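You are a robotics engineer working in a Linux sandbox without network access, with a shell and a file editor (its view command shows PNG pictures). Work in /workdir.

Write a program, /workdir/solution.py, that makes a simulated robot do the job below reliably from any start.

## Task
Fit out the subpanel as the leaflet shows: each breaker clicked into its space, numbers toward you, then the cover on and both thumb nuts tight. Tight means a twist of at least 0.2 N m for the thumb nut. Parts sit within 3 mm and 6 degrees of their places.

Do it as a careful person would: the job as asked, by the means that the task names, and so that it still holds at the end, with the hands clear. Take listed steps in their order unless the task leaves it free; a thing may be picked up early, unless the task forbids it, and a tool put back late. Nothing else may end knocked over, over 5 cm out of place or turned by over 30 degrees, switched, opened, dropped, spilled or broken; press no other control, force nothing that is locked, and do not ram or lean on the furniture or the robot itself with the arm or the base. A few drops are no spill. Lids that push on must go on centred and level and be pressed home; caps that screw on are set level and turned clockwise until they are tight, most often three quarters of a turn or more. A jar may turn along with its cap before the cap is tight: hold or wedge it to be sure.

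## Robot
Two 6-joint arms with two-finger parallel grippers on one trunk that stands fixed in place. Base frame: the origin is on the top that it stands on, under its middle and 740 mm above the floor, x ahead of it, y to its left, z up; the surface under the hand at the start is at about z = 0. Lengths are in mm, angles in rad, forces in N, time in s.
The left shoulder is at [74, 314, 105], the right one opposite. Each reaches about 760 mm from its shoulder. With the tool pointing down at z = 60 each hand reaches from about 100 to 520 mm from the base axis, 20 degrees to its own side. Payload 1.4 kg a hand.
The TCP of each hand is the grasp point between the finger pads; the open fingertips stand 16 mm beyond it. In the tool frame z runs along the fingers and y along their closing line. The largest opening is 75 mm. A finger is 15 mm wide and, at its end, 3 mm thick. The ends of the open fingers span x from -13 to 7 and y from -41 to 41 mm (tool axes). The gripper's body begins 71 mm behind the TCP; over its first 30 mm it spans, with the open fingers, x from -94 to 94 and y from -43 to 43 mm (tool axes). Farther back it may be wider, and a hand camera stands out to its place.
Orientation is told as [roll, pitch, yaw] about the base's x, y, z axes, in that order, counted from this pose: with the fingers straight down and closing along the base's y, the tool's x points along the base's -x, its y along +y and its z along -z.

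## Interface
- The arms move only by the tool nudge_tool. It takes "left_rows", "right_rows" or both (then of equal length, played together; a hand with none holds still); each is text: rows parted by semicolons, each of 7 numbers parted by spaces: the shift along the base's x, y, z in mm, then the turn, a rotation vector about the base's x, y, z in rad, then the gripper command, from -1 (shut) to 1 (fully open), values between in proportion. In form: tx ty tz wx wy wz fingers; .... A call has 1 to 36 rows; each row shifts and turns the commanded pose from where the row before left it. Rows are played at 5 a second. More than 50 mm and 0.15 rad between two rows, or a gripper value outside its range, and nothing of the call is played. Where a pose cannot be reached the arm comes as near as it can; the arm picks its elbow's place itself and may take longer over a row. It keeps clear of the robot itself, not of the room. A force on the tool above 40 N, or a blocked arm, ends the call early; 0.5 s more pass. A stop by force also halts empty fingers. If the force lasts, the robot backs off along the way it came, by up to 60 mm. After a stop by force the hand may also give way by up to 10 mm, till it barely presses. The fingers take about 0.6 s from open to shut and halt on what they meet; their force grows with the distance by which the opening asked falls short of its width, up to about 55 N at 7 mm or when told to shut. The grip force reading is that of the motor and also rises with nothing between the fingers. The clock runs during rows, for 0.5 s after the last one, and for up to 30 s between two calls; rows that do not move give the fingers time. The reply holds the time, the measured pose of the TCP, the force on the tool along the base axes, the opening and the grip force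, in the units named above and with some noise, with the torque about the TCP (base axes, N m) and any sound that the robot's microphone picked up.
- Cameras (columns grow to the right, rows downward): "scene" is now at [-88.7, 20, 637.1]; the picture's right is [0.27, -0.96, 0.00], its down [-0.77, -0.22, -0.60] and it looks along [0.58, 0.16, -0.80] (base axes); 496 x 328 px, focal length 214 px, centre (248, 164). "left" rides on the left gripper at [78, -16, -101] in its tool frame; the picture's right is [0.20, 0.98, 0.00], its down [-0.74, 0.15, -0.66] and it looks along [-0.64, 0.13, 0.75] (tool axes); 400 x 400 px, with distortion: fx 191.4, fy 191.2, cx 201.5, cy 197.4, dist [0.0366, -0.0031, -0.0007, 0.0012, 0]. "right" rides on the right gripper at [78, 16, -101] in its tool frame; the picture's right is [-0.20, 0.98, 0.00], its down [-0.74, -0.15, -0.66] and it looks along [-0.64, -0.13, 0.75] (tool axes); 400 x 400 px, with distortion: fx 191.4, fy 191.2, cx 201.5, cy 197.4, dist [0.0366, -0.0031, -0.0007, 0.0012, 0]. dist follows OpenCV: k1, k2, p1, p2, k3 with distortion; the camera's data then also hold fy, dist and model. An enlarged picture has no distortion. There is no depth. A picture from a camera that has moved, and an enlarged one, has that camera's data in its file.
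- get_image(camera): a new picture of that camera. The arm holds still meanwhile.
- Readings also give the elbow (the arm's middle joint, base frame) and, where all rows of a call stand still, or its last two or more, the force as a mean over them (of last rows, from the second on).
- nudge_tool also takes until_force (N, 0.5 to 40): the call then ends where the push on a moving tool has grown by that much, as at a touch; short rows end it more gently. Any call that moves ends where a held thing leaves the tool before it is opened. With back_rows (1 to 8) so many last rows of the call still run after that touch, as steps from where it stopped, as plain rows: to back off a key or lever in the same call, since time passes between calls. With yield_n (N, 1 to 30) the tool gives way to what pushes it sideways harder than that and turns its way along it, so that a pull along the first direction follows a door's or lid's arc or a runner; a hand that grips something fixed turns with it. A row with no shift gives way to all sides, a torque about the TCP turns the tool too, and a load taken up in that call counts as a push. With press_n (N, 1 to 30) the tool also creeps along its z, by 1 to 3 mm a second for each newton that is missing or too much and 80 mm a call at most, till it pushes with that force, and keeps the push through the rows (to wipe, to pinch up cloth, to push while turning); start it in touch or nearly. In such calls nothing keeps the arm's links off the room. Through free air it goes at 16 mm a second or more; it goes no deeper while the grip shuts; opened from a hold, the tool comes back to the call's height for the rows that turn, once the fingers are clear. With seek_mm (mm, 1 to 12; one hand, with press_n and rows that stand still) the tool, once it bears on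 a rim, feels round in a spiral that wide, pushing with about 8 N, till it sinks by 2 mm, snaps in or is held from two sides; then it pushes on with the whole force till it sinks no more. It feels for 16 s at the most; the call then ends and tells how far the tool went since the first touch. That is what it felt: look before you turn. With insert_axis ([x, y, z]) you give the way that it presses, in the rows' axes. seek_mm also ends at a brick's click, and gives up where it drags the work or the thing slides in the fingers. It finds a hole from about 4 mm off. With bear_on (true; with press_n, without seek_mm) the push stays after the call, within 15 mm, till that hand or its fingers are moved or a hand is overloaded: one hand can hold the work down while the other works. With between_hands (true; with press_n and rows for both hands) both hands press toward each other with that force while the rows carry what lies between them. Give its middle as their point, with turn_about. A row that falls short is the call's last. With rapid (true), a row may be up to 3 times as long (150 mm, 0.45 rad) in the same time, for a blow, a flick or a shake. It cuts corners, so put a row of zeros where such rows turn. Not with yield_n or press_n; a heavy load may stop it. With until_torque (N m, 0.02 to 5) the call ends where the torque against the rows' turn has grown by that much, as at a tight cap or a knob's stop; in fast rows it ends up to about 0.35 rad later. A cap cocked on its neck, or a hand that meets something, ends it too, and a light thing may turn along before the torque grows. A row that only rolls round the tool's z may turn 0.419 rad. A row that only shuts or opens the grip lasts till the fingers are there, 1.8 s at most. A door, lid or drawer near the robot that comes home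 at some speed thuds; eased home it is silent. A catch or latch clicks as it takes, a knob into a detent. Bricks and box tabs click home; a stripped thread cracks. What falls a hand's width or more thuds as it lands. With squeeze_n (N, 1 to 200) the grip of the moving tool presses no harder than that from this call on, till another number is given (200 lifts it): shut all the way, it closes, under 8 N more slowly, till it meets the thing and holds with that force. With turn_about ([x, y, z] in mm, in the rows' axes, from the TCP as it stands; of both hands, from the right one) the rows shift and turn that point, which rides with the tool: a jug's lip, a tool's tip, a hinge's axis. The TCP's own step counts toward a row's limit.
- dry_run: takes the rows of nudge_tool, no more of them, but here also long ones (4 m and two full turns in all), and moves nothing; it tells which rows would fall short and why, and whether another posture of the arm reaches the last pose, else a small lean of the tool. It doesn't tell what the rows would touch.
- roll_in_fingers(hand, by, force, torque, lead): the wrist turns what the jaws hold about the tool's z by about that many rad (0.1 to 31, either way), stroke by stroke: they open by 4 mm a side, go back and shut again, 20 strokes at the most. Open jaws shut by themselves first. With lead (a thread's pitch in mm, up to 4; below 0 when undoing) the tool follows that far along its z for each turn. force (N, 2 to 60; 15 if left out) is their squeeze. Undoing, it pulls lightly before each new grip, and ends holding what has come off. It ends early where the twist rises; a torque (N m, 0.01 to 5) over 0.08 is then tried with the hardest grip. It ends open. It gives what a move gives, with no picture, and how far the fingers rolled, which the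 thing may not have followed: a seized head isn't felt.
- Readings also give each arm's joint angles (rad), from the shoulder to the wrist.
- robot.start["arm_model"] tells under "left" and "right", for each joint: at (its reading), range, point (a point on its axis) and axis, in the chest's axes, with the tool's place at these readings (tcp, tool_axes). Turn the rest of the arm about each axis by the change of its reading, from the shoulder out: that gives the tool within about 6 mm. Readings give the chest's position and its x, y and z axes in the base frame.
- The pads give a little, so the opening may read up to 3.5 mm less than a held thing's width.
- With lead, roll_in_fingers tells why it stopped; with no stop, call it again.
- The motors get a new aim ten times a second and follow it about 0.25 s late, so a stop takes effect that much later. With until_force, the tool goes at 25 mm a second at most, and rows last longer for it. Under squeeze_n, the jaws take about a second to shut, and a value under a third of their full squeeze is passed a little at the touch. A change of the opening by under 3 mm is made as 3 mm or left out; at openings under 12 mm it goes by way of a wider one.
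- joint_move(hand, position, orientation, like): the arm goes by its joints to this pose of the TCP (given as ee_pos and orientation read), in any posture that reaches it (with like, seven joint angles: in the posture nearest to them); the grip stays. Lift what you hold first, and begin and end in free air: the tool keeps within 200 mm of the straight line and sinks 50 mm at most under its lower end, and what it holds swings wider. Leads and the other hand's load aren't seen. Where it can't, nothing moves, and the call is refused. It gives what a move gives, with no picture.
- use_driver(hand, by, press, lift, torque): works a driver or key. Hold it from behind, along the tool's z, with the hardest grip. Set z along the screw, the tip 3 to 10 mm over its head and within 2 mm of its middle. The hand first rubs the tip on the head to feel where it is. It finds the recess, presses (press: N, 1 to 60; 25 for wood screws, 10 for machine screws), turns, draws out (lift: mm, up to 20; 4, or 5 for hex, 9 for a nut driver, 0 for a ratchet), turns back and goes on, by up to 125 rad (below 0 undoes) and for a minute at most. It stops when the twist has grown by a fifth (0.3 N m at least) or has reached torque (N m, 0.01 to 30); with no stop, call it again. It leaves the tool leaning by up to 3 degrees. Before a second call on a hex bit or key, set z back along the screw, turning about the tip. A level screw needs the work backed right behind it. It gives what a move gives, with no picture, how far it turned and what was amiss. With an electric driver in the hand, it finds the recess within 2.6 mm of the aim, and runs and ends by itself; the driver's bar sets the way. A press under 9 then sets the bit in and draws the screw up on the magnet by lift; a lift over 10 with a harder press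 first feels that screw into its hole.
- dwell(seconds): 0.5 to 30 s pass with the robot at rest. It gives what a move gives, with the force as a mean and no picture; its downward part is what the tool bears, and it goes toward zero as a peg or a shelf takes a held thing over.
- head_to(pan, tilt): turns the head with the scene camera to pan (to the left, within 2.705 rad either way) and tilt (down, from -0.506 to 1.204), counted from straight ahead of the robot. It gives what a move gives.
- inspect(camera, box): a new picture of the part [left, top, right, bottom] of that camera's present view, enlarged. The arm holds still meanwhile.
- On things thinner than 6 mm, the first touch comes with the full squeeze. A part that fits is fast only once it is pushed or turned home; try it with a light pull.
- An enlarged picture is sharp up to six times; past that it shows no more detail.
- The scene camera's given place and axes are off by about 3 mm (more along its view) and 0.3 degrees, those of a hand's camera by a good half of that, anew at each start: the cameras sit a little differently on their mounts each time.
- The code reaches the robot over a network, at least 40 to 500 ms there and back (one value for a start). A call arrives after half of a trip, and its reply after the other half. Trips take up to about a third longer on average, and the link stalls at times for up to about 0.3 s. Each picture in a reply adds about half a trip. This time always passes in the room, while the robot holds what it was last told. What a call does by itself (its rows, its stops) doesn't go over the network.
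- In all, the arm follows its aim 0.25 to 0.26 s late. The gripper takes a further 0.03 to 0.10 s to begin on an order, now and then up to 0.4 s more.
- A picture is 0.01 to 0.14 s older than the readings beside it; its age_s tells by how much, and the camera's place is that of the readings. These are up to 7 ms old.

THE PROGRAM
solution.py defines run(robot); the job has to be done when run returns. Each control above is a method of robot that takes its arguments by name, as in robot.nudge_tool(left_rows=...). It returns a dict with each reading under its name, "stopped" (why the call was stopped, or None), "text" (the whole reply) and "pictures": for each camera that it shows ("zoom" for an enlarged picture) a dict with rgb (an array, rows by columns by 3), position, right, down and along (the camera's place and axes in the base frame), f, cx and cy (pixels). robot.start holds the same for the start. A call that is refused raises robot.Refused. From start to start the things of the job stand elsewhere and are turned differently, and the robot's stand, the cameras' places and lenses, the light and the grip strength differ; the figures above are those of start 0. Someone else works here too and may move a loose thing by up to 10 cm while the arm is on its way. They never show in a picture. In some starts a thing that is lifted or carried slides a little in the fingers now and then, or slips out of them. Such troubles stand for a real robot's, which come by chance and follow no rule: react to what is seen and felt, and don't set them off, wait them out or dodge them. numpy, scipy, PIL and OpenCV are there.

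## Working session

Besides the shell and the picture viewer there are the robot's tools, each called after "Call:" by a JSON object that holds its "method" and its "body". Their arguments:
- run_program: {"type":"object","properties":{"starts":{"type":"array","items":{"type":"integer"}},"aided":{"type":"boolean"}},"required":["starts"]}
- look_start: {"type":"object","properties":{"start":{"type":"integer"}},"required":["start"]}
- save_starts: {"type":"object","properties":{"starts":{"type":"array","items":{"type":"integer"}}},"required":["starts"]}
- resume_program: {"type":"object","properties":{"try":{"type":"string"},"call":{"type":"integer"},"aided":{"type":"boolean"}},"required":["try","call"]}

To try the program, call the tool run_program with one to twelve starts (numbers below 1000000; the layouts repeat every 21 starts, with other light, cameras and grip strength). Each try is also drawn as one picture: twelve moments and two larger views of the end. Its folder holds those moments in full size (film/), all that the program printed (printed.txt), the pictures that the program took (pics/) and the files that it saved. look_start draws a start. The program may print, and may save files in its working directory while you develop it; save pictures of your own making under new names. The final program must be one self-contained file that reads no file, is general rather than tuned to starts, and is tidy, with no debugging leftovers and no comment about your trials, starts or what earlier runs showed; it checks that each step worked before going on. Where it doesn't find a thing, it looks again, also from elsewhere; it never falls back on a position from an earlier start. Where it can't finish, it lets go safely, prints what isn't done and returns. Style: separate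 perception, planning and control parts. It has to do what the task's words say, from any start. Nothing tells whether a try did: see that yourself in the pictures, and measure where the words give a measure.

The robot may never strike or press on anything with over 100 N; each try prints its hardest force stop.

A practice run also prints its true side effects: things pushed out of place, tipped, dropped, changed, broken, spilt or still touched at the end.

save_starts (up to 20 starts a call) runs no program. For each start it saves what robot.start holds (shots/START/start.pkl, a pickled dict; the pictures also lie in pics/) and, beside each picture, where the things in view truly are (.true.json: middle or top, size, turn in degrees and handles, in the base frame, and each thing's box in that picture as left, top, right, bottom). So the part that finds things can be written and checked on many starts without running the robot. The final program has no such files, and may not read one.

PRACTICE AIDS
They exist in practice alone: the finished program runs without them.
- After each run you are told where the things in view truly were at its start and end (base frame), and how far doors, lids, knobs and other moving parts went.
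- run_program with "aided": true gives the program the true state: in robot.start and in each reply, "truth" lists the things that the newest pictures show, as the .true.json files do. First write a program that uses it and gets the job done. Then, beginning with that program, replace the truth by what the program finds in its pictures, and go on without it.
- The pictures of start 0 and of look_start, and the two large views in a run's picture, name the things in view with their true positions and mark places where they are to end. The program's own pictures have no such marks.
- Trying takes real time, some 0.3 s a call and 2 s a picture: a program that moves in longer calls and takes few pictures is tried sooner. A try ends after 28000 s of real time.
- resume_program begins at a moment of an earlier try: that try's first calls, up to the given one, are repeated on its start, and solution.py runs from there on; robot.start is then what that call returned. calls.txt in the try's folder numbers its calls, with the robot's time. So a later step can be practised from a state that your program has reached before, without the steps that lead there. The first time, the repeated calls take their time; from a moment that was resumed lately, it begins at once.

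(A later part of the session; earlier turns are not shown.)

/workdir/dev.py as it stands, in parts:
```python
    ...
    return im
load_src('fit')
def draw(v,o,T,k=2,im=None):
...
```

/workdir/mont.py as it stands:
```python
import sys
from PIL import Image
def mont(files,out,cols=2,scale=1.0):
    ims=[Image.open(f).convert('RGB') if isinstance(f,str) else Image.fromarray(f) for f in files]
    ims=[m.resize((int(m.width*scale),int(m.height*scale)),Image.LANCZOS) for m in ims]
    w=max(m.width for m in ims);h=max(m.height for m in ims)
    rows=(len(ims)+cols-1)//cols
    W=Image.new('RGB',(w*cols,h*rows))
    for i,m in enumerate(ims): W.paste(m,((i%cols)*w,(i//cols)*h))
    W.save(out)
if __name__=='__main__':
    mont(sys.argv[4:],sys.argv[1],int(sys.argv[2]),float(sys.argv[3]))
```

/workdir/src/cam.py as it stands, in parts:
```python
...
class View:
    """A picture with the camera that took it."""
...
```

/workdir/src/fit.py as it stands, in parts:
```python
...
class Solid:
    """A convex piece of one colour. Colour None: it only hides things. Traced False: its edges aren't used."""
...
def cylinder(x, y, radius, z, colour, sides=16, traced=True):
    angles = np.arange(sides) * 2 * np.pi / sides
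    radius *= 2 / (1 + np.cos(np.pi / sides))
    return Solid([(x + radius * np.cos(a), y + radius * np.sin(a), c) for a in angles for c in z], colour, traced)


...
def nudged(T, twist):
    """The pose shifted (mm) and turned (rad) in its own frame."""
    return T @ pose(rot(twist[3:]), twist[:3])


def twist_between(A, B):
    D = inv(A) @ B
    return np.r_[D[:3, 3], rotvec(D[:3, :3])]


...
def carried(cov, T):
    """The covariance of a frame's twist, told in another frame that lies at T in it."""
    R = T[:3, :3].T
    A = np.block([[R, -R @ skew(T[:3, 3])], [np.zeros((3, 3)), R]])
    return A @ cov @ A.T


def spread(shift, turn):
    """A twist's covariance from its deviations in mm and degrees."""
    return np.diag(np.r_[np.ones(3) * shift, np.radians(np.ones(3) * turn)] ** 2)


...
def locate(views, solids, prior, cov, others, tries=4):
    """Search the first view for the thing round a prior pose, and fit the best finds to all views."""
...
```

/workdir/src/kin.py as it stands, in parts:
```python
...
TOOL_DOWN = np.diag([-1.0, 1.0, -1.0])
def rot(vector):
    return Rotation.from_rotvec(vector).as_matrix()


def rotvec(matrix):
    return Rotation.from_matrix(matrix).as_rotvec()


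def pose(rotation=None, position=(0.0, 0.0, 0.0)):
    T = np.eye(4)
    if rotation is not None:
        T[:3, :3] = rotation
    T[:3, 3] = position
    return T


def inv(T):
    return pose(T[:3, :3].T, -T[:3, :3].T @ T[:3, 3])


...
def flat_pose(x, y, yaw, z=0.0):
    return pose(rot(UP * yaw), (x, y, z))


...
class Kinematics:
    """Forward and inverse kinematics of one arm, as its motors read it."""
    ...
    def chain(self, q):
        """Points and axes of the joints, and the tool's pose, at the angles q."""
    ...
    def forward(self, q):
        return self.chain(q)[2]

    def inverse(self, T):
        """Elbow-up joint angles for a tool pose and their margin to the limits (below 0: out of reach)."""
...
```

View /workdir/pics/m2.png

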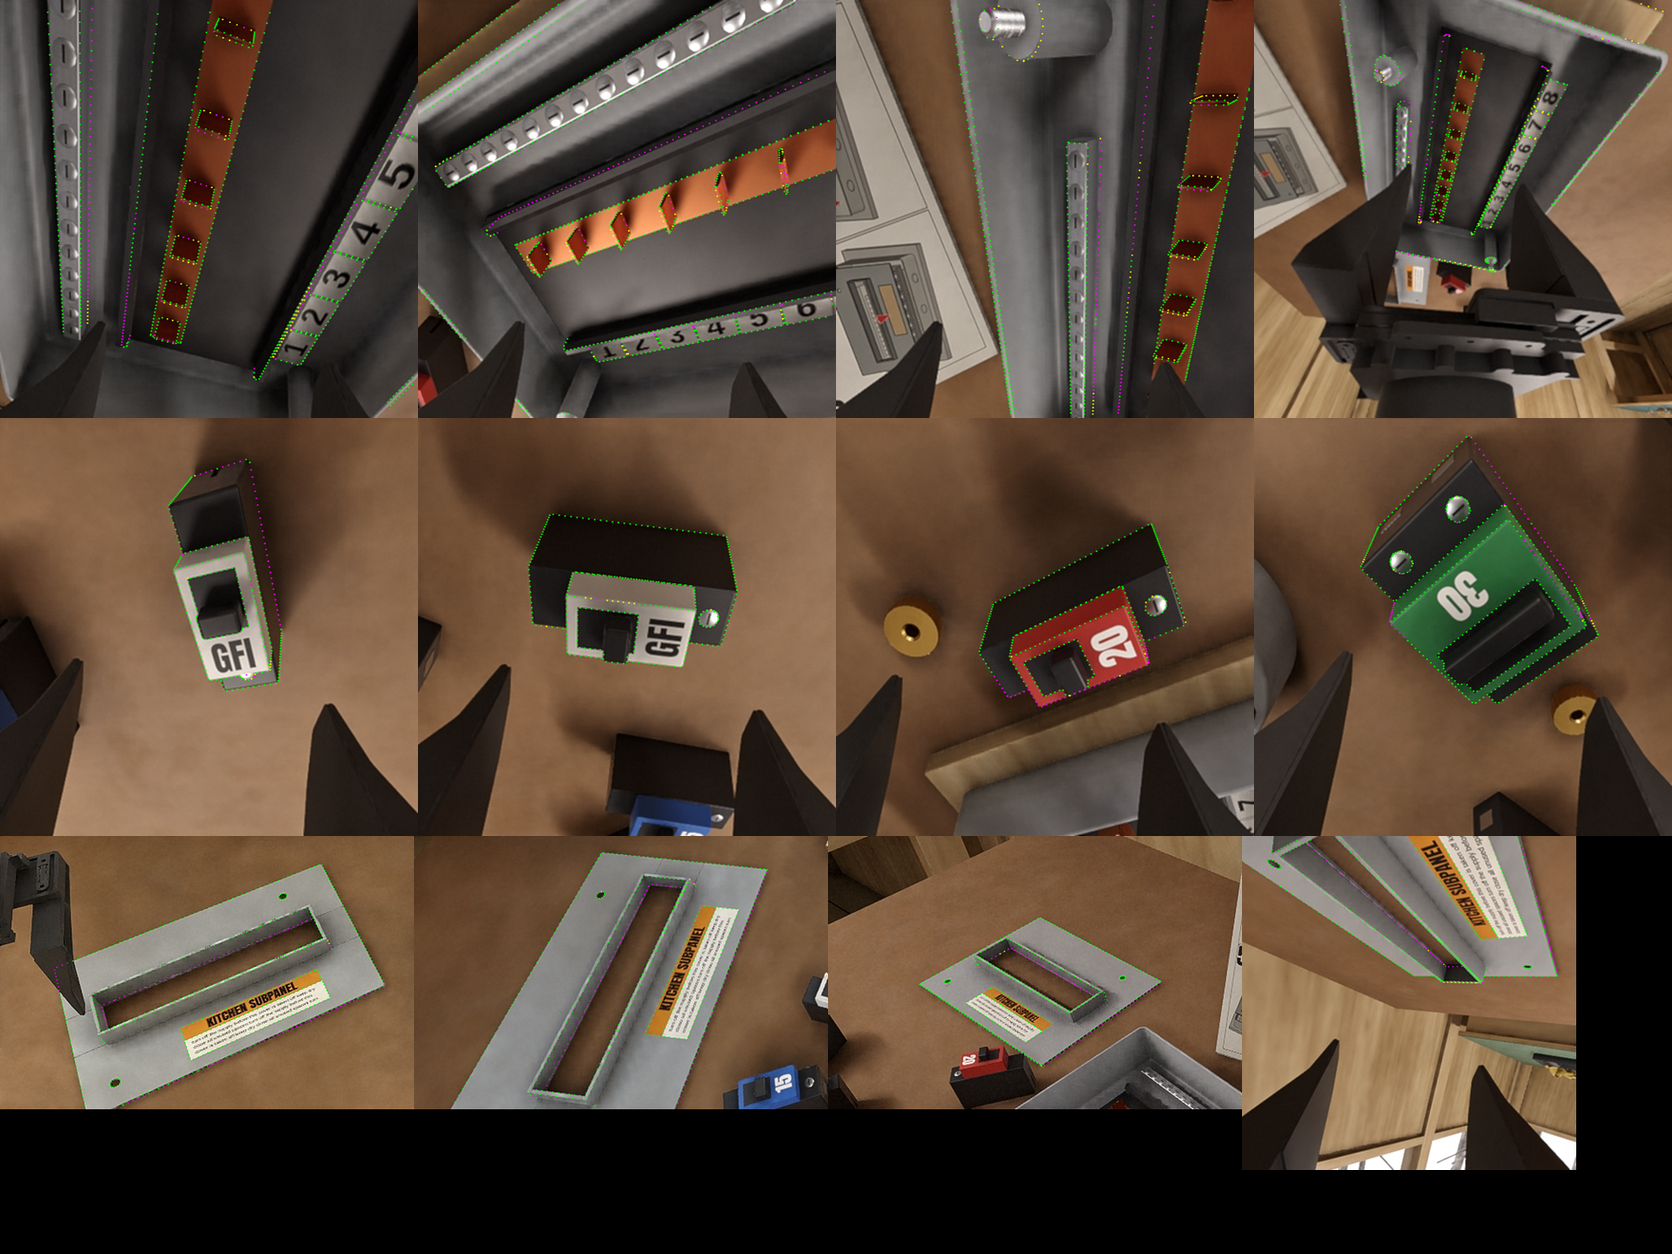

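```bash
cd /workdir
cat > src/models.py <<'EOF'
WOOD, STEEL, BLACK, BRASS = (140, 100, 72), (155, 155, 158), (48, 46, 48), (185, 140, 45)
PAINT = {"red": (190, 45, 40), "green": (45, 125, 60), "blue": (45, 80, 165),
         "yellow": (205, 165, 40), "white": (205, 200, 195)}
PITCH, SEAT_Z, RIM_Z, STUD_Z = 25.4, 26.0, 74.0, 90.0
SHOULDER_Z, BOSS_Z = 46.2, 62.4
STUDS = [(-108.0, -70.0), (85.0, 70.0)]


def panel_solids():
    solids = [box((-155, 155), (-107, 107), (0, 18), (172, 142, 95)),
              box((-134, 134), (-94, 94), (18, 21), (100, 100, 104), False),
              box((-108, 108), (-39, 39), (21, 26), (58, 56, 58), False),
              box((-104.1, 104.1), (9, 27.2), (25.9, 26.4), (195, 105, 58)),
              box((-101.3, 101.3), (-66.9, -48.6), (21, 22.1), (170, 166, 162)),
              box((-115, 49.5), (66.1, 76.1), (21, 33.5), (175, 172, 172))]
    for s in (-1, 1):
        solids += [box((s * 134.7, s * 132.1), (-89, 89), (18, RIM_Z), STEEL),
                   box((-129, 129), (s * 94.8, s * 92.2), (18, RIM_Z), STEEL),
                   box((-108, 108), (s * 39, s * 41.9), (21, 36.8), BLACK, s < 0)]
        solids += [box((s * 128.5, s * 135), (t * 88.5, t * 95), (18, RIM_Z), None) for t in (-1, 1)]
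    for x in (np.arange(8) - 3.5) * PITCH:
        solids.append(box((x - 0.6, x + 0.6), (12.1, 24.1), (26.4, 43), (150, 62, 32)))
    for x in (np.arange(7) - 3) * PITCH:
        solids.append(box((x - 0.5, x + 0.5), (-66.8, -48.7), (22, 22.12), (115, 112, 110)))
    for x, y in STUDS:
        solids += [cylinder(x, y, 8.1, (21, 74.4), STEEL), cylinder(x, y, 2.8, (74.4, STUD_Z), (235, 232, 230), 8)]
    return solids


def breaker_solids(colour):
    extra = PITCH / 2 if colour == "green" else 0.0
    w = 12 + extra
    return [box((-w, w), (-38, 38), (0, SHOULDER_Z), BLACK),
            box((-w, w), (-22, 22), (SHOULDER_Z, BOSS_Z), PAINT[colour]),
            box((3.8 - w, w - 3.8), (-2.8, 18.3), (61, BOSS_Z + 0.1), BLACK),
            box((5 - w, w - 5), (-0.4, 7.9), (BOSS_Z, 71), BLACK)] + [
        cylinder(x, -30.2, 3.6, (SHOULDER_Z, 47), (170, 168, 168), 8) for x in sorted({extra, -extra})]


def cover_solids():
    solids = [box((-45, 85), (-82, -58), (2, 3.1), (205, 198, 188)), box((-45, 85), (-58, -42), (2, 3.1), (215, 130, 35))]
    for s in (-1, 1):
        solids += [box((-135, 135), (s * 23.6, s * 95), (0, 3), STEEL), box((s * 103.2, s * 135), (-23.7, 23.7), (0, 3), STEEL),
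                   box((s * 103.2, s * 106.1), (-26.5, 26.5), (3, 20.8), STEEL),
                   box((-103.2, 103.2), (s * 23.6, s * 26.5), (3, 20.8), STEEL)]
    return solids + [cylinder(x, y, 4.1, (2, 3.05), (70, 55, 45), 12) for x, y in STUDS]


def nut_solids():
    return [cylinder(0, 0, 12.6, (0, 16), BRASS), cylinder(0, 0, 3.2, (15, 16.05), (60, 35, 15), 12)]


def gripper_solids(gap):
    """What the gripper hides from its own camera, in the tool frame."""
    finger = [(-13, 0, 17), (4, 0, 17), (-13, 4, 17), (4, 4, 17), (-15, 0, 0), (9, 0, 0), (-15, 8, 0), (9, 8, 0),
              (-60, 0, -71), (25, 0, -71), (-60, 45, -71), (25, 45, -71)]
    return [Solid([(x, s * (gap / 2 + y), z) for x, y, z in finger], None) for s in (-1, 1)] + [
        box((-90, 10), (-94, 94), (-130, -68), None)]


TABLE = [box((-1500, 1500), (-1500, 1500), (-50, 0), WOOD, False)]
SOLIDS = {"panel": panel_solids(), "cover": cover_solids(), "nut": nut_solids(),
          **{colour: breaker_solids(colour) for colour in PAINT}}
EOF
sed -i "s/^load_src('fit')/load_src('fit','models')/" dev.py
cat > exp.py <<'EOF'
import pickle
np.set_printoptions(precision=2,suppress=True,linewidth=160)
def read(r,h):
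    return pose(Rotation.from_euler('xyz',r[h+'_orientation']).as_matrix()@TOOL_DOWN, r[h+'_ee_pos'])
def run(robot):
    r=robot.start
    t=[t for t in r['truth'] if t['name']=='kitchen subpanel'][0]
    P=flat_pose(*t['centre'][:2],np.radians(t['yaw'])); h='left' if P[1,3]>0 else 'right'
    K=Kinematics(r['arm_model'][h],np.array(r['chest position']))
    C=read(r,h); log=[]; Q=K.inverse(C)[0]
    def send(qs,tag,g=1):
        nonlocal C,r,Q
        out=[]
        for q in qs:
            N=K.forward(q); out.append(' '.join('%.5f'%v for v in np.r_[N[:3,3]-C[:3,3],rotvec(N[:3,:3]@C[:3,:3].T),g])); C=N; Q=q
        for i in range(0,len(out),36): r=robot.nudge_tool(**{h+'_rows':';'.join(out[i:i+36])})
        log.append(dict(tag=tag,q=Q,r={k:v for k,v in r.items() if k not in('pictures','truth')}))
    def go(qb,tag,hold=4):
        n=int(max(1,np.abs(qb-Q).max()/0.06+1))
        send([Q+(qb-Q)*i/n for i in range(1,n+1)]+[qb]*hold,tag)
    def pic():
        log[-1]['pic']=robot.get_image(camera=h)['pictures'][h]
    def tool(x,y,z,lean=0,tilt=0,yaw=0):
        return P@pose(rot([0,0,yaw])@rot([tilt,0,0])@rot([0,lean,0])@np.diag([1,-1,-1.]),(x,y,z))
    q=Q.copy(); q[1]-=0.25; q[3]-=0.1; go(q,'up')
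    q0=K.inverse(tool(30,0,200,0.2,0.25))[0]; q=Q.copy(); q[0]=q0[0]; go(q,'over'); go(q0,'over')
    q0=K.inverse(tool(30,0,150,0.1,0.15))[0]; go(q0,'home'); pic()
    for s in (1,-1,1):
        for i in range(12): go(Q+s*0.004,'stair',1)
    go(q0,'home')
    rng=np.random.default_rng(1)
    for rep in range(4):
        qt=q0+rng.uniform(-.01,.01,6)
        amps=np.arange(0.024,0.003,-0.002)
        send([qt+a*(-1)**k for k,a in enumerate(amps) for _ in range(1+rep//2)]+[qt]*2,'dither%d'%(1+rep//2))
    for j in range(6):
        for s in (1,-1):
            q=q0.copy(); q[j]+=s*(0.04 if j in (1,2,3) else 0.1); go(q,'exc'); go(q0,'back%d%+d'%(j,s)); pic()
    n=0
    while n<14:
        q,m=K.inverse(tool(rng.uniform(-60,70),rng.uniform(-40,20),rng.uniform(130,190),rng.uniform(-.2,.35),rng.uniform(-.1,.4),rng.uniform(-.5,.5)))
        if m>0.06: go(q,'rand'); pic(); n+=1
    pickle.dump((log,h,P,robot.start['arm_model'],robot.start['chest position']),open('log.pkl','wb'))
EOF
cat src/kin.py src/cam.py exp.py > solution.py
```

```text
(no output)
```

Call:
{"method": "run_program", "body": {"starts": [0,9,14], "aided": true}}

```text
start 0: the program ran to its end; ended at 165 s after 111 calls; force stops 0; side effects: none; picture: runs/007_start0/film.png
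truly, at the start (base frame, mm): kitchen subpanel middle [411.0, 128.0, 45.0], turned -140.0 degrees; panel cover middle [769.0, 305.0, 11.0], turned -136.0 degrees; green double breaker middle [140.0, -14.0, 36.0], turned -157.0 degrees; red breaker middle [570.0, 318.0, 36.0], turned -173.0 degrees; blue breaker middle [118.0, -198.0, 36.0], turned -153.0 degrees; white breaker middle [466.0, 418.0, 36.0], turned -154.0 degrees; red breaker middle [243.0, 4.0, 36.0], turned -139.0 degrees; yellow breaker middle [668.0, 547.0, 36.0], turned -106.0 degrees; blue breaker middle [568.0, 510.0, 36.0], turned -159.0 degrees; thumb nut middle [274.0, -66.0, 8.0], turned -143.0 degrees; thumb nut middle [167.0, -100.0, 8.0], turned -165.0 degrees; subpanel leaflet middle [551.0, -157.0, 133.0], turned -123.0 degrees
truly, at the end (base frame, mm): kitchen subpanel middle [411.0, 128.0, 45.0], turned -140.0 degrees; panel cover middle [769.0, 305.0, 11.0], turned -136.0 degrees; green double breaker middle [140.0, -14.0, 36.0], turned -157.0 degrees; red breaker middle [570.0, 318.0, 36.0], turned -173.0 degrees; blue breaker middle [118.0, -198.0, 36.0], turned -153.0 degrees; white breaker middle [466.0, 418.0, 36.0], turned -154.0 degrees; red breaker middle [243.0, 4.0, 36.0], turned -139.0 degrees; yellow breaker middle [668.0, 547.0, 36.0], turned -106.0 degrees; blue breaker middle [568.0, 510.0, 36.0], turned -159.0 degrees; thumb nut middle [274.0, -66.0, 8.0], turned -143.0 degrees; thumb nut middle [167.0, -100.0, 8.0], turned -165.0 degrees; subpanel leaflet middle [551.0, -157.0, 133.0], turned -123.0 degrees

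start 9: the program ran to its end; ended at 183 s after 111 calls; force stops 0; side effects: none; picture: runs/007_start9/film.png
truly, at the start (base frame, mm): kitchen subpanel middle [404.0, 246.0, 45.0], turned -134.0 degrees; panel cover middle [773.0, 384.0, 11.0], turned -144.0 degrees; green double breaker middle [80.0, 77.0, 36.0], turned -120.0 degrees; red breaker middle [537.0, 428.0, 36.0], turned -126.0 degrees; blue breaker middle [134.0, -23.0, 36.0], turned -115.0 degrees; white breaker middle [523.0, 544.0, 36.0], turned -102.0 degrees; red breaker middle [219.0, 109.0, 36.0], turned -135.0 degrees; yellow breaker middle [678.0, 590.0, 36.0], turned -147.0 degrees; blue breaker middle [626.0, 558.0, 36.0], turned -150.0 degrees; thumb nut middle [213.0, 47.0, 8.0], turned -172.0 degrees; thumb nut middle [297.0, 55.0, 8.0], turned -166.0 degrees; subpanel leaflet middle [531.0, -41.0, 133.0], turned -142.0 degrees
truly, at the end (base frame, mm): kitchen subpanel middle [404.0, 246.0, 45.0], turned -134.0 degrees; panel cover middle [773.0, 384.0, 11.0], turned -144.0 degrees; green double breaker middle [80.0, 77.0, 36.0], turned -120.0 degrees; red breaker middle [537.0, 428.0, 36.0], turned -126.0 degrees; blue breaker middle [134.0, -23.0, 36.0], turned -115.0 degrees; white breaker middle [523.0, 544.0, 36.0], turned -102.0 degrees; red breaker middle [219.0, 109.0, 36.0], turned -135.0 degrees; blue breaker middle [626.0, 558.0, 36.0], turned -150.0 degrees; thumb nut middle [213.0, 47.0, 8.0], turned -172.0 degrees; thumb nut middle [297.0, 55.0, 8.0], turned -166.0 degrees; subpanel leaflet middle [531.0, -41.0, 133.0], turned -142.0 degrees

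start 14: the program ran to its end; ended at 174 s after 110 calls; force stops 0; side effects: none; picture: runs/007_start14/film.png
truly, at the start (base frame, mm): kitchen subpanel middle [345.0, -168.0, 45.0], turned -97.0 degrees; panel cover middle [482.0, 184.0, 11.0], turned -80.0 degrees; green double breaker middle [253.0, -450.0, 36.0], turned -115.0 degrees; red breaker middle [163.0, -3.0, 36.0], turned -95.0 degrees; blue breaker middle [249.0, -590.0, 36.0], turned -115.0 degrees; white breaker middle [247.0, 148.0, 36.0], turned -55.0 degrees; red breaker middle [255.0, -376.0, 36.0], turned -102.0 degrees; yellow breaker middle [170.0, 287.0, 36.0], turned -56.0 degrees; blue breaker middle [232.0, 225.0, 36.0], turned -88.0 degrees; thumb nut middle [503.0, -296.0, 8.0], turned -112.0 degrees; thumb nut middle [358.0, -408.0, 8.0], turned -79.0 degrees; subpanel leaflet middle [658.0, -355.0, 133.0], turned -98.0 degrees
truly, at the end (base frame, mm): kitchen subpanel middle [345.0, -168.0, 45.0], turned -97.0 degrees; panel cover middle [482.0, 184.0, 11.0], turned -80.0 degrees; green double breaker middle [253.0, -450.0, 36.0], turned -115.0 degrees; red breaker middle [163.0, -3.0, 36.0], turned -95.0 degrees; blue breaker middle [249.0, -590.0, 36.0], turned -115.0 degrees; white breaker middle [247.0, 148.0, 36.0], turned -55.0 degrees; yellow breaker middle [170.0, 287.0, 36.0], turned -56.0 degrees; blue breaker middle [232.0, 225.0, 36.0], turned -88.0 degrees; thumb nut middle [503.0, -296.0, 8.0], turned -112.0 degrees; subpanel leaflet middle [658.0, -355.0, 133.0], turned -98.0 degrees
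```

```bash
cd /workdir; cat > t6.py <<'EOF'
from dev import *
np.set_printoptions(precision=1,suppress=True,linewidth=190)
def read(r,h): return pose(Rotation.from_euler('xyz',r[h+'_orientation']).as_matrix()@TOOL_DOWN, r[h+'_ee_pos'])
allm={}
for s in (0,9,14):
    log,h,P,am,ch=pickle.load(open(f'runs/007_start{s}/log.pkl','rb')); K=Kinematics(am[h],np.array(ch))
    print('=====',s)
    qr=lambda e: K.inverse(read(e['r'],h))[0]
    st=np.array([(qr(e)-e['q'])*1000 for e in log if e['tag']=='stair'])
    if s==0:
        for j in range(6): print(j,' '.join('%3.0f'%x for x in st[:,j]))
    print('up',st[28:].mean(0),st[28:].std(0),'down',st[19:24].mean(0))
    for e in log:
        if e['tag'].startswith('dither'): print(e['tag'],(qr(e)-e['q'])*1000)
    M=[]
    for i,e in enumerate(log):
        if 'pic' in e:
            v=View(e['pic']); tool=read(e['r'],h); F=gripper_solids(75); oth=lambda T:[(TABLE,T),(F,tool)]
            f=locate([v],SOLIDS['panel'],P,carried(spread(7,2.5),inv(tool)@P),oth)
            tt=P@inv(f.T)@tool; dq=(K.inverse(tt)[0]-qr(e))*1000
            M.append(dict(tag=e['tag'],q=qr(e),cmd=e['q'],prev=qr(log[i-1]),tt=tt,tool=tool,cov=f.cov,T=f.T,sup=f.support))
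            if s==0 or e['tag']!='rand' and s==9: print(e['tag'],'%.2f'%f.support,'lag',(qr(e)-e['q'])*1000,'true-read',dq,tt[:3,3]-tool[:3,3])
    allm[s]=(M,h,am,ch,P)
pickle.dump(allm,open('allm.pkl','wb'))
EOF
python3 t6.py
```

```text
===== 0
0  -0   0  -3  -6  -7  -4  -8  -7  -8  -7  -4  -4  -1   2   2   6   3   5   6   7   5   2   7   7   1  -0  -1  -5  -6  -8  -6  -8  -5  -8  -5  -5
1 -18 -13 -16 -20 -23 -19 -21 -20 -20 -22 -20 -21 -16 -12  -9  -4   0   4  10  12  15  19  23  23  19  15  11   7   3  -0  -5  -8 -11 -16 -20 -22
2  -7  -9 -10 -10  -6  -8  -9  -9 -11  -5  -7 -10  -7  -2   2   6   9  13  12  19  18  20  21  19  16  11   6   2  -1  -6  -9 -12 -11 -13  -7 -10
3   4  -0  -1  -5 -10 -12 -17 -16 -13 -16 -18 -16 -11  -7  -4   0   5   9  13  13   9  13  14  13   8   3   0  -4  -7 -10 -14  -8 -11 -13 -16 -13
4   2   1  -4  -6 -10  -5  -8 -10 -11  -8  -7  -5  -2   2   3   7   8   5   8  11  10   6  10  11   5   3  -0  -4  -7 -10  -9 -10  -6 -11  -9  -7
5   2   0  -5  -7 -13  -9 -11 -15  -8 -11 -12  -5  -2   2   6  10   5   9   6   9   9   4   8  11   4   1  -4  -8 -11 -11 -14 -12  -5 -11 -12  -6
up [ -6.5  -9.8  -8.8 -11.6  -8.7 -10.4] [1.2 8.5 3.6 3.  1.7 2.8] down [ 5.6 18.3 19.4 12.3  9.5  8.1]
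dither1 [ 2.8 10.4 13.6  3.3  6.2  4.3]
dither1 [ 0.1 15.9  7.8  6.6 -1.1  1. ]
dither2 [ 0.   5.7  5.6 -1.1  0.9 -0.8]
dither2 [ 1.5  1.9  5.8 -1.3  2.1  0.9]
home 0.82 lag [  4.  -14.   -4.    9.3   6.5   8.1] true-read [ 10.9 -41.4  45.5 -52.9   6.9  57.7] [ 1.3 -5.   4. ]
back0+1 0.81 lag [ 1.4 -1.3  8.2 -3.8  2.   9.3] true-read [  9.2 -41.9  48.3 -54.9   5.1  57. ] [ 1.4 -4.7  3.4]
back0-1 0.82 lag [-4.6 -0.3  5.3 -2.   0.9  3.5] true-read [  3.4 -43.3  50.2 -56.7   2.8  55.4] [ 2.3 -3.   3.5]
back1+1 0.82 lag [-4.3 18.4  7.2 -4.4  1.4  3.3] true-read [  4.8 -44.5  54.7 -60.9   4.5  55.7] [ 2.2 -3.3  2.7]
back1-1 0.83 lag [ -3.3 -18.1   8.8  -5.1   0.8   3.2] true-read [  5.1 -39.1  42.5 -50.5   5.9  56.8] [ 2.5 -3.3  4. ]
back2+1 0.81 lag [ -4.  -16.7  27.1  -4.    0.3   3.5] true-read [  3.5 -44.4  51.3 -57.6   3.1  55.4] [ 2.2 -2.9  3.4]
back2-1 0.81 lag [ -2.6 -17.8  -1.1  -5.8   1.7   2.7] true-read [  2.8 -43.8  48.8 -56.    1.7  55.6] [ 2.3 -3.   4.4]
back3+1 0.81 lag [ -2.9 -15.7  -1.5  15.7   1.    2.7] true-read [  6.5 -36.6  40.1 -49.2   7.1  58.5] [ 2.7 -3.7  3.5]
back3-1 0.83 lag [ -2.9 -13.4  -4.  -15.3   0.5   3.8] true-read [  4.9 -50.6  58.6 -63.8   3.6  56.2] [ 1.7 -3.3  4.4]
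back4+1 0.82 lag [ -2.6 -14.5  -0.7 -10.5   9.2   3.4] true-read [  4.6 -47.7  54.2 -59.5   5.4  56.6] [ 1.9 -2.9  4.3]
back4-1 0.83 lag [ -2.9 -13.1  -1.6  -9.1  -8.1   2.1] true-read [  4.8 -44.9  51.3 -58.4   1.2  56. ] [ 1.9 -3.7  4.2]
back5+1 0.82 lag [ -3.6 -12.2  -2.8  -5.2  -8.4   3.7] true-read [  5.2 -43.1  49.5 -56.7   2.2  56. ] [ 2.  -3.8  3.9]
back5-1 0.81 lag [ -2.4 -11.9  -2.2  -5.2  -4.1 -10.9] true-read [  5.6 -40.7  45.7 -53.9   2.3  54.7] [ 2.1 -4.   4. ]
rand 0.84 lag [  5.   14.3  -5.4  -7.5  -9.7 -10.4] true-read [  9.5 -44.2  44.8 -50.5  -0.4  53.9] [ 0.9 -4.3  4.9]
rand 0.83 lag [  3.  -18.1  20.3  -9.5  14.3  10.1] true-read [ -3.2 -47.1  57.1 -61.2  -2.1  44.7] [ 2.7 -0.1  4.4]
rand 0.82 lag [ -4.3  23.5 -20.5  -4.6  -9.9 -11.6] true-read [  3.2 -37.8  39.  -48.8   2.1  54.9] [ 3.2 -2.7  4.3]
rand 0.82 lag [  8.   17.5 -13.7  19.7  10.1   9.6] true-read [  2.1 -37.9  32.8 -42.8  -1.8  48.3] [ 1.7 -2.8  6.9]
rand 0.78 lag [  7.6 -18.2   3.5 -16.9  11.2   9. ] true-read [  6.3 -29.4  16.5 -31.1   4.2  49.1] [ 2.2 -3.8  7.6]
rand 0.83 lag [ -7.3  17.  -20.2  -4.8  10.7 -15.7] true-read [  1.1 -32.5  26.5 -38.6   5.7  52.5] [ 3.4 -0.9  5.1]
rand 0.79 lag [ -8.9 -23.4  26.4 -16.7   8.8   8.6] true-read [  1.6 -40.7  48.1 -57.1   3.   55.3] [ 2.5 -2.8  3.5]
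rand 0.84 lag [  0.8  19.3  -7.1  11.3 -12.6 -13.2] true-read [  3.4 -30.4  31.1 -42.1  -2.6  45.7] [ 2.8 -3.9  5.1]
rand 0.85 lag [ -7.1  19.5  -9.5 -10.5  12.5 -12.8] true-read [  1.  -37.8  42.8 -54.8   3.3  55.3] [ 3.9 -2.   1.3]
rand 0.79 lag [  3.6  19.8 -11.5  11.9  -8.3   4.3] true-read [  8.6 -41.9  41.1 -49.8   3.1  54.9] [ 1.1 -4.4  4. ]
rand 0.85 lag [ -7.  -14.1  15.2  -9.  -11.7 -17.6] true-read [ 10.  -40.7  44.7 -48.3   1.7  62.2] [ 0.7 -4.1  4.3]
rand 0.76 lag [  4.  -19.9  22.7  -9.2   9.8  12.3] true-read [ 10.  -35.9  44.6 -53.6   3.   57.6] [ 1.6 -6.3  1.3]
rand 0.78 lag [  3.6  20.7 -11.2  16.    8.2  11.7] true-read [  9.  -33.4  37.1 -47.1   2.8  52.5] [ 1.5 -5.8  3.9]
rand 0.84 lag [  3.7 -14.3  22.3 -22.1 -10.1 -11.9] true-read [  7.9 -47.7  57.7 -60.9   0.7  50.3] [ 1.8 -3.9  3.8]
===== 9
up [ -6.4 -11.1  -6.9 -12.8 -10.7  -7.9] [1.8 6.9 3.  2.7 2.8 1.8] down [ 7.2 17.9 17.9 12.7 11.9  9.3]
dither1 [ 3.6 11.4 13.4  4.7  9.5  4.8]
dither1 [ 1.3 15.6  1.9 10.7  3.1  4.7]
dither2 [0.5 2.9 3.8 0.  3.2 2.3]
dither2 [-2.6  3.7  3.4  2.5  2.7  1.2]
home 0.88 lag [  1.3 -14.9  -5.2   9.1  12.2  13.1] true-read [-18.1  51.2 -56.4  62.9 -24.4 -16.5] [-0.5  2.4 -0.9]
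back0+1 0.87 lag [ 5.7 -1.2  9.1 -3.2  1.   6.2] true-read [-17.9  53.1 -57.4  62.6 -25.5 -16.9] [-0.1  2.2 -1.1]
back0-1 0.86 lag [-3.8 -0.4  6.6 -2.   3.4  7.3] true-read [-23.1  52.3 -56.2  61.6 -24.3 -15.8] [ 0.2  4.  -1.2]
back1+1 0.87 lag [-3.8 20.9  6.3 -1.7  2.8  7. ] true-read [-23.2  52.6 -54.9  60.7 -25.2 -16.7] [ 0.1  3.9 -1.6]
back1-1 0.87 lag [ -4.  -20.4   5.6  -2.5   2.6   7.4] true-read [-22.4  51.7 -56.5  62.3 -24.6 -15.6] [ 0.   3.7 -1. ]
back2+1 0.87 lag [ -2.6 -11.1   8.9  -2.1   3.5   7.9] true-read [-23.   54.  -59.6  64.7 -24.6 -16.1] [ 0.3  3.9 -0.9]
back2-1 0.89 lag [ -3.1 -11.3 -14.2  -2.    1.5   7.5] true-read [-22.6  51.4 -55.9  61.4 -24.8 -15.6] [ 0.1  3.8 -1.3]
back3+1 0.87 lag [ -2.8  -9.9 -13.8  18.7   2.5   5.7] true-read [-21.8  52.4 -58.2  64.  -24.  -15.4] [-0.   3.6 -0.8]
back3-1 0.87 lag [ -1.6 -10.6 -11.6 -10.1   2.7   6.4] true-read [-22.2  53.9 -59.6  63.9 -24.9 -15.5] [ 0.4  3.7 -1.2]
back4+1 0.86 lag [-2.4 -9.5 -9.6 -8.1 16.5  6.2] true-read [-22.4  51.6 -56.7  62.1 -24.2 -16.6] [ 0.   3.9 -1.3]
back4-1 0.86 lag [ -2.3 -10.5  -7.4  -4.9 -10.5   6.4] true-read [-22.   51.6 -56.4  61.9 -27.5 -15.4] [ 0.1  3.2 -1. ]
back5+1 0.87 lag [-2.9 -9.8 -8.3 -3.9 -9.6  7.8] true-read [-21.3  53.7 -59.1  64.  -26.1 -15. ] [ 0.2  3.1 -1.1]
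back5-1 0.87 lag [ -2.5  -8.4  -8.1  -3.8  -8.6 -11. ] true-read [-21.3  50.8 -56.   61.9 -26.5 -17.1] [-0.1  3.2 -0.9]
===== 14
up [ -6.4 -10.2 -11.  -10.2 -11.5  -8.4] [1.6 5.5 3.  2.7 2.5 2.6] down [ 5.  19.4 15.9 14.4 10.1  7.3]
dither1 [ 0.7 12.7  5.5  4.1  5.9  2.3]
dither1 [-1.3 13.2 -2.5  8.7 -1.3  0.9]
dither2 [-1.8  6.7  0.7 -1.3 -1.1 -5.3]
dither2 [-0.8  0.6  3.5 -1.7 -2.3 -2.2]
```

```bash
cd /workdir
cat > t7.py <<'EOF'
from dev import *
from scipy.optimize import least_squares
np.set_printoptions(precision=2,suppress=True,linewidth=190)
def read(r,h): return pose(Rotation.from_euler('xyz',r[h+'_orientation']).as_matrix()@TOOL_DOWN, r[h+'_ee_pos'])
allm=pickle.load(open('allm.pkl','rb'))
for s in (0,9,14):
    log,h,P,am,ch=pickle.load(open(f'runs/007_start{s}/log.pkl','rb')); K=Kinematics(am[h],np.array(ch))
    L=[];TA=[]
    for e in log:
        T=read(e['r'],h); q=K.inverse(T)[0]; p,a,_=K.chain(q)
        tau=np.cross(a,(T[:3,3]-p)/1000)@e['r'][h+'_contact_force']+a@e['r'][h+'_torque']
        L.append(q-e['q']); TA.append(tau)
    L=np.array(L);TA=np.array(TA)
    fits=[np.polyfit(L[:,j],TA[:,j],1) for j in range(6)]
    print(s,'kp',np.array([f[0] for f in fits]),'bias',np.array([f[1] for f in fits]),'resid mrad',np.array([np.std(TA[:,j]-np.polyval(fits[j],L[:,j]))/fits[j][0]*1000 for j in range(6)]))
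    M=allm[s][0]
    for mode in ('off','off+shift','off+shift+cam','all'):
        def pred(x,m):
            q=m['q']+x[:6]/1000
            if mode=='all':
                p,a,T=K.chain(m['q']); g=np.cross(a,(T[:3,3]*.4+p[4]*.6-p)/1000)@[0,0,-1.]
                q=q+x[15:21]/1000*np.tanh((m['q']-m['cmd'])/0.002)+np.r_[0,x[21:24]/1000*g[1:4],0,0]
            T=K.forward(q)
            if mode!='off': T=pose(None,x[6:9])@T
            if mode in('off+shift+cam','all'): T=nudged(T,np.r_[x[9:12],x[12:15]/1000])
            return T
        def res(x):
            r=[twist_between(pred(x,m),m['tt'])*[2,2,2,400,400,400] for m in M]
            return np.r_[np.concatenate(r),x/np.r_[[50]*6,[3]*3,[1.5]*3,[3]*3,[3]*6,[30]*3]]
        x=least_squares(res,np.zeros(24)).x
        r=np.array([twist_between(pred(x,m),m['tt']) for m in M])
        print('  ',mode,'rms',r[:,:3].std(0),np.degrees(r[:,3:]).std(0), x.round(0) if mode=='all' else x[:6].round(0))
EOF
python3 t7.py
```

```text
0 kp [ 42.03  12.22  63.79 -14.6   -0.18   1.49] bias [ 0.03  0.05 -0.08  0.    0.02 -0.01] resid mrad [   5.67   44.03    8.66  -41.98 -644.69   72.24]
   off rms [1.14 0.86 0.94] [0.16 0.16 0.2 ] [  5. -40.  44. -52.   2.  54.]
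   off+shift rms [0.97 0.78 0.46] [0.16 0.16 0.2 ] [  4.  -7. -11. -31.   2.  53.]
   off+shift+cam rms [0.81 0.73 0.46] [0.16 0.16 0.2 ] [  5.  -7.  -2. -37.   2.  54.]
   all rms [0.33 0.54 0.44] [0.15 0.12 0.09] [  4.   5. -10. -36.   1.  53. -10.   3.  -1.  -1.  -0.  -1.   2.  -1.  -0.   3.   1.   0.   1.   2.   0.  -4. -14.  17.]
9 kp [ 28.89   8.85  59.34 -21.2   -1.28   1.46] bias [-0.01  0.01  0.05  0.01  0.02 -0.01] resid mrad [  6.88  54.94   8.22 -23.52 -92.58  60.36]
   off rms [1.74 1.8  1.42] [0.25 0.19 0.17] [-18.  55. -60.  64. -25. -13.]
   off+shift rms [0.75 0.57 0.53] [0.21 0.17 0.17] [ -4. -11.  10.  60. -23.  -0.]
   off+shift+cam rms [0.69 0.59 0.55] [0.21 0.16 0.17] [ -3. -12.   9.  61. -20.   1.]
   all rms [0.33 0.4  0.28] [0.18 0.09 0.07] [ -2.   3. -17.  56. -20.   2.  13.   4.  -0.  -0.  -0.   0.   3.   3.   0.   3.   2.   0.   0.   2.   1.   6.  49.  50.]
14 kp [ 26.92  11.05  57.3  -18.01  -6.95   2.91] bias [-0.05 -0.06  0.11  0.01  0.02  0.  ] resid mrad [  7.22  37.68   8.64 -26.54 -19.1   30.6 ]
   off rms [1.06 0.75 0.62] [0.22 0.14 0.15] [-16.  16. -11.  25.   7.  34.]
   off+shift rms [0.72 0.53 0.47] [0.21 0.16 0.16] [ 3.  1.  1. 28.  9. 53.]
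   off+shift+cam rms [0.63 0.51 0.46] [0.21 0.15 0.16] [ 2.  2.  5. 24.  7. 51.]
   all rms [0.33 0.34 0.37] [0.18 0.11 0.07] [  1.  12. -20.  29.   6.  49.   5.  -3.  -2.   0.  -0.  -1.   2.   3.   0.   3.   1.   0.   0.   2.   0. -12.  44.  20.]
```

```bash
cd /workdir; cat > t8.py <<'EOF'
from dev import *
np.set_printoptions(precision=2,suppress=True,linewidth=190)
def read(r,h): return pose(Rotation.from_euler('xyz',r[h+'_orientation']).as_matrix()@TOOL_DOWN, r[h+'_ee_pos'])
for s in (0,9,14):
    log,h,P,am,ch=pickle.load(open(f'runs/007_start{s}/log.pkl','rb')); K=Kinematics(am[h],np.array(ch))
    A=[];W=[]
    for e in log:
        T=read(e['r'],h); q=K.inverse(T)[0]; p,a,_=K.chain(q)
        Jt=np.c_[np.cross(a,(T[:3,3]-p)/1000),a]
        A.append(np.linalg.inv(Jt)*(q-e['q'])); W.append(np.r_[e['r'][h+'_contact_force'],e['r'][h+'_torque']])
    A=np.array(A);W=np.array(W)
    for sl,n in ((slice(0,3),'F'),(slice(3,6),'T')):
        k=np.linalg.lstsq(A[:,sl].reshape(-1,6),W[:,sl].ravel(),rcond=None)[0]
        print(s,n,k,'res',(W[:,sl]-A[:,sl]@k).std(0),'of',W[:,sl].std(0))
EOF
python3 t8.py
```

```text
0 F [36.4  25.73 26.38 -4.95  2.56  5.41] res [1.11 0.71 0.88] of [2.36 1.28 1.84]
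0 T [-2.95  0.04 -0.05  2.31  3.08  3.24] res [0.02 0.03 0.02] of [0.04 0.04 0.04]
9 F [31.26 28.58 28.77 -0.94 13.84  2.01] res [0.95 0.53 0.73] of [2.26 0.9  1.88]
9 T [-1.18 -0.41 -0.48  3.47  2.95  3.56] res [0.03 0.02 0.02] of [0.05 0.05 0.04]
14 F [29.99 33.13 30.95  2.15 13.18  5.41] res [0.85 0.63 0.74] of [1.91 1.22 1.83]
14 T [ 0.57 -0.21 -0.53  3.92  3.47  2.26] res [0.02 0.03 0.02] of [0.05 0.04 0.03]
```

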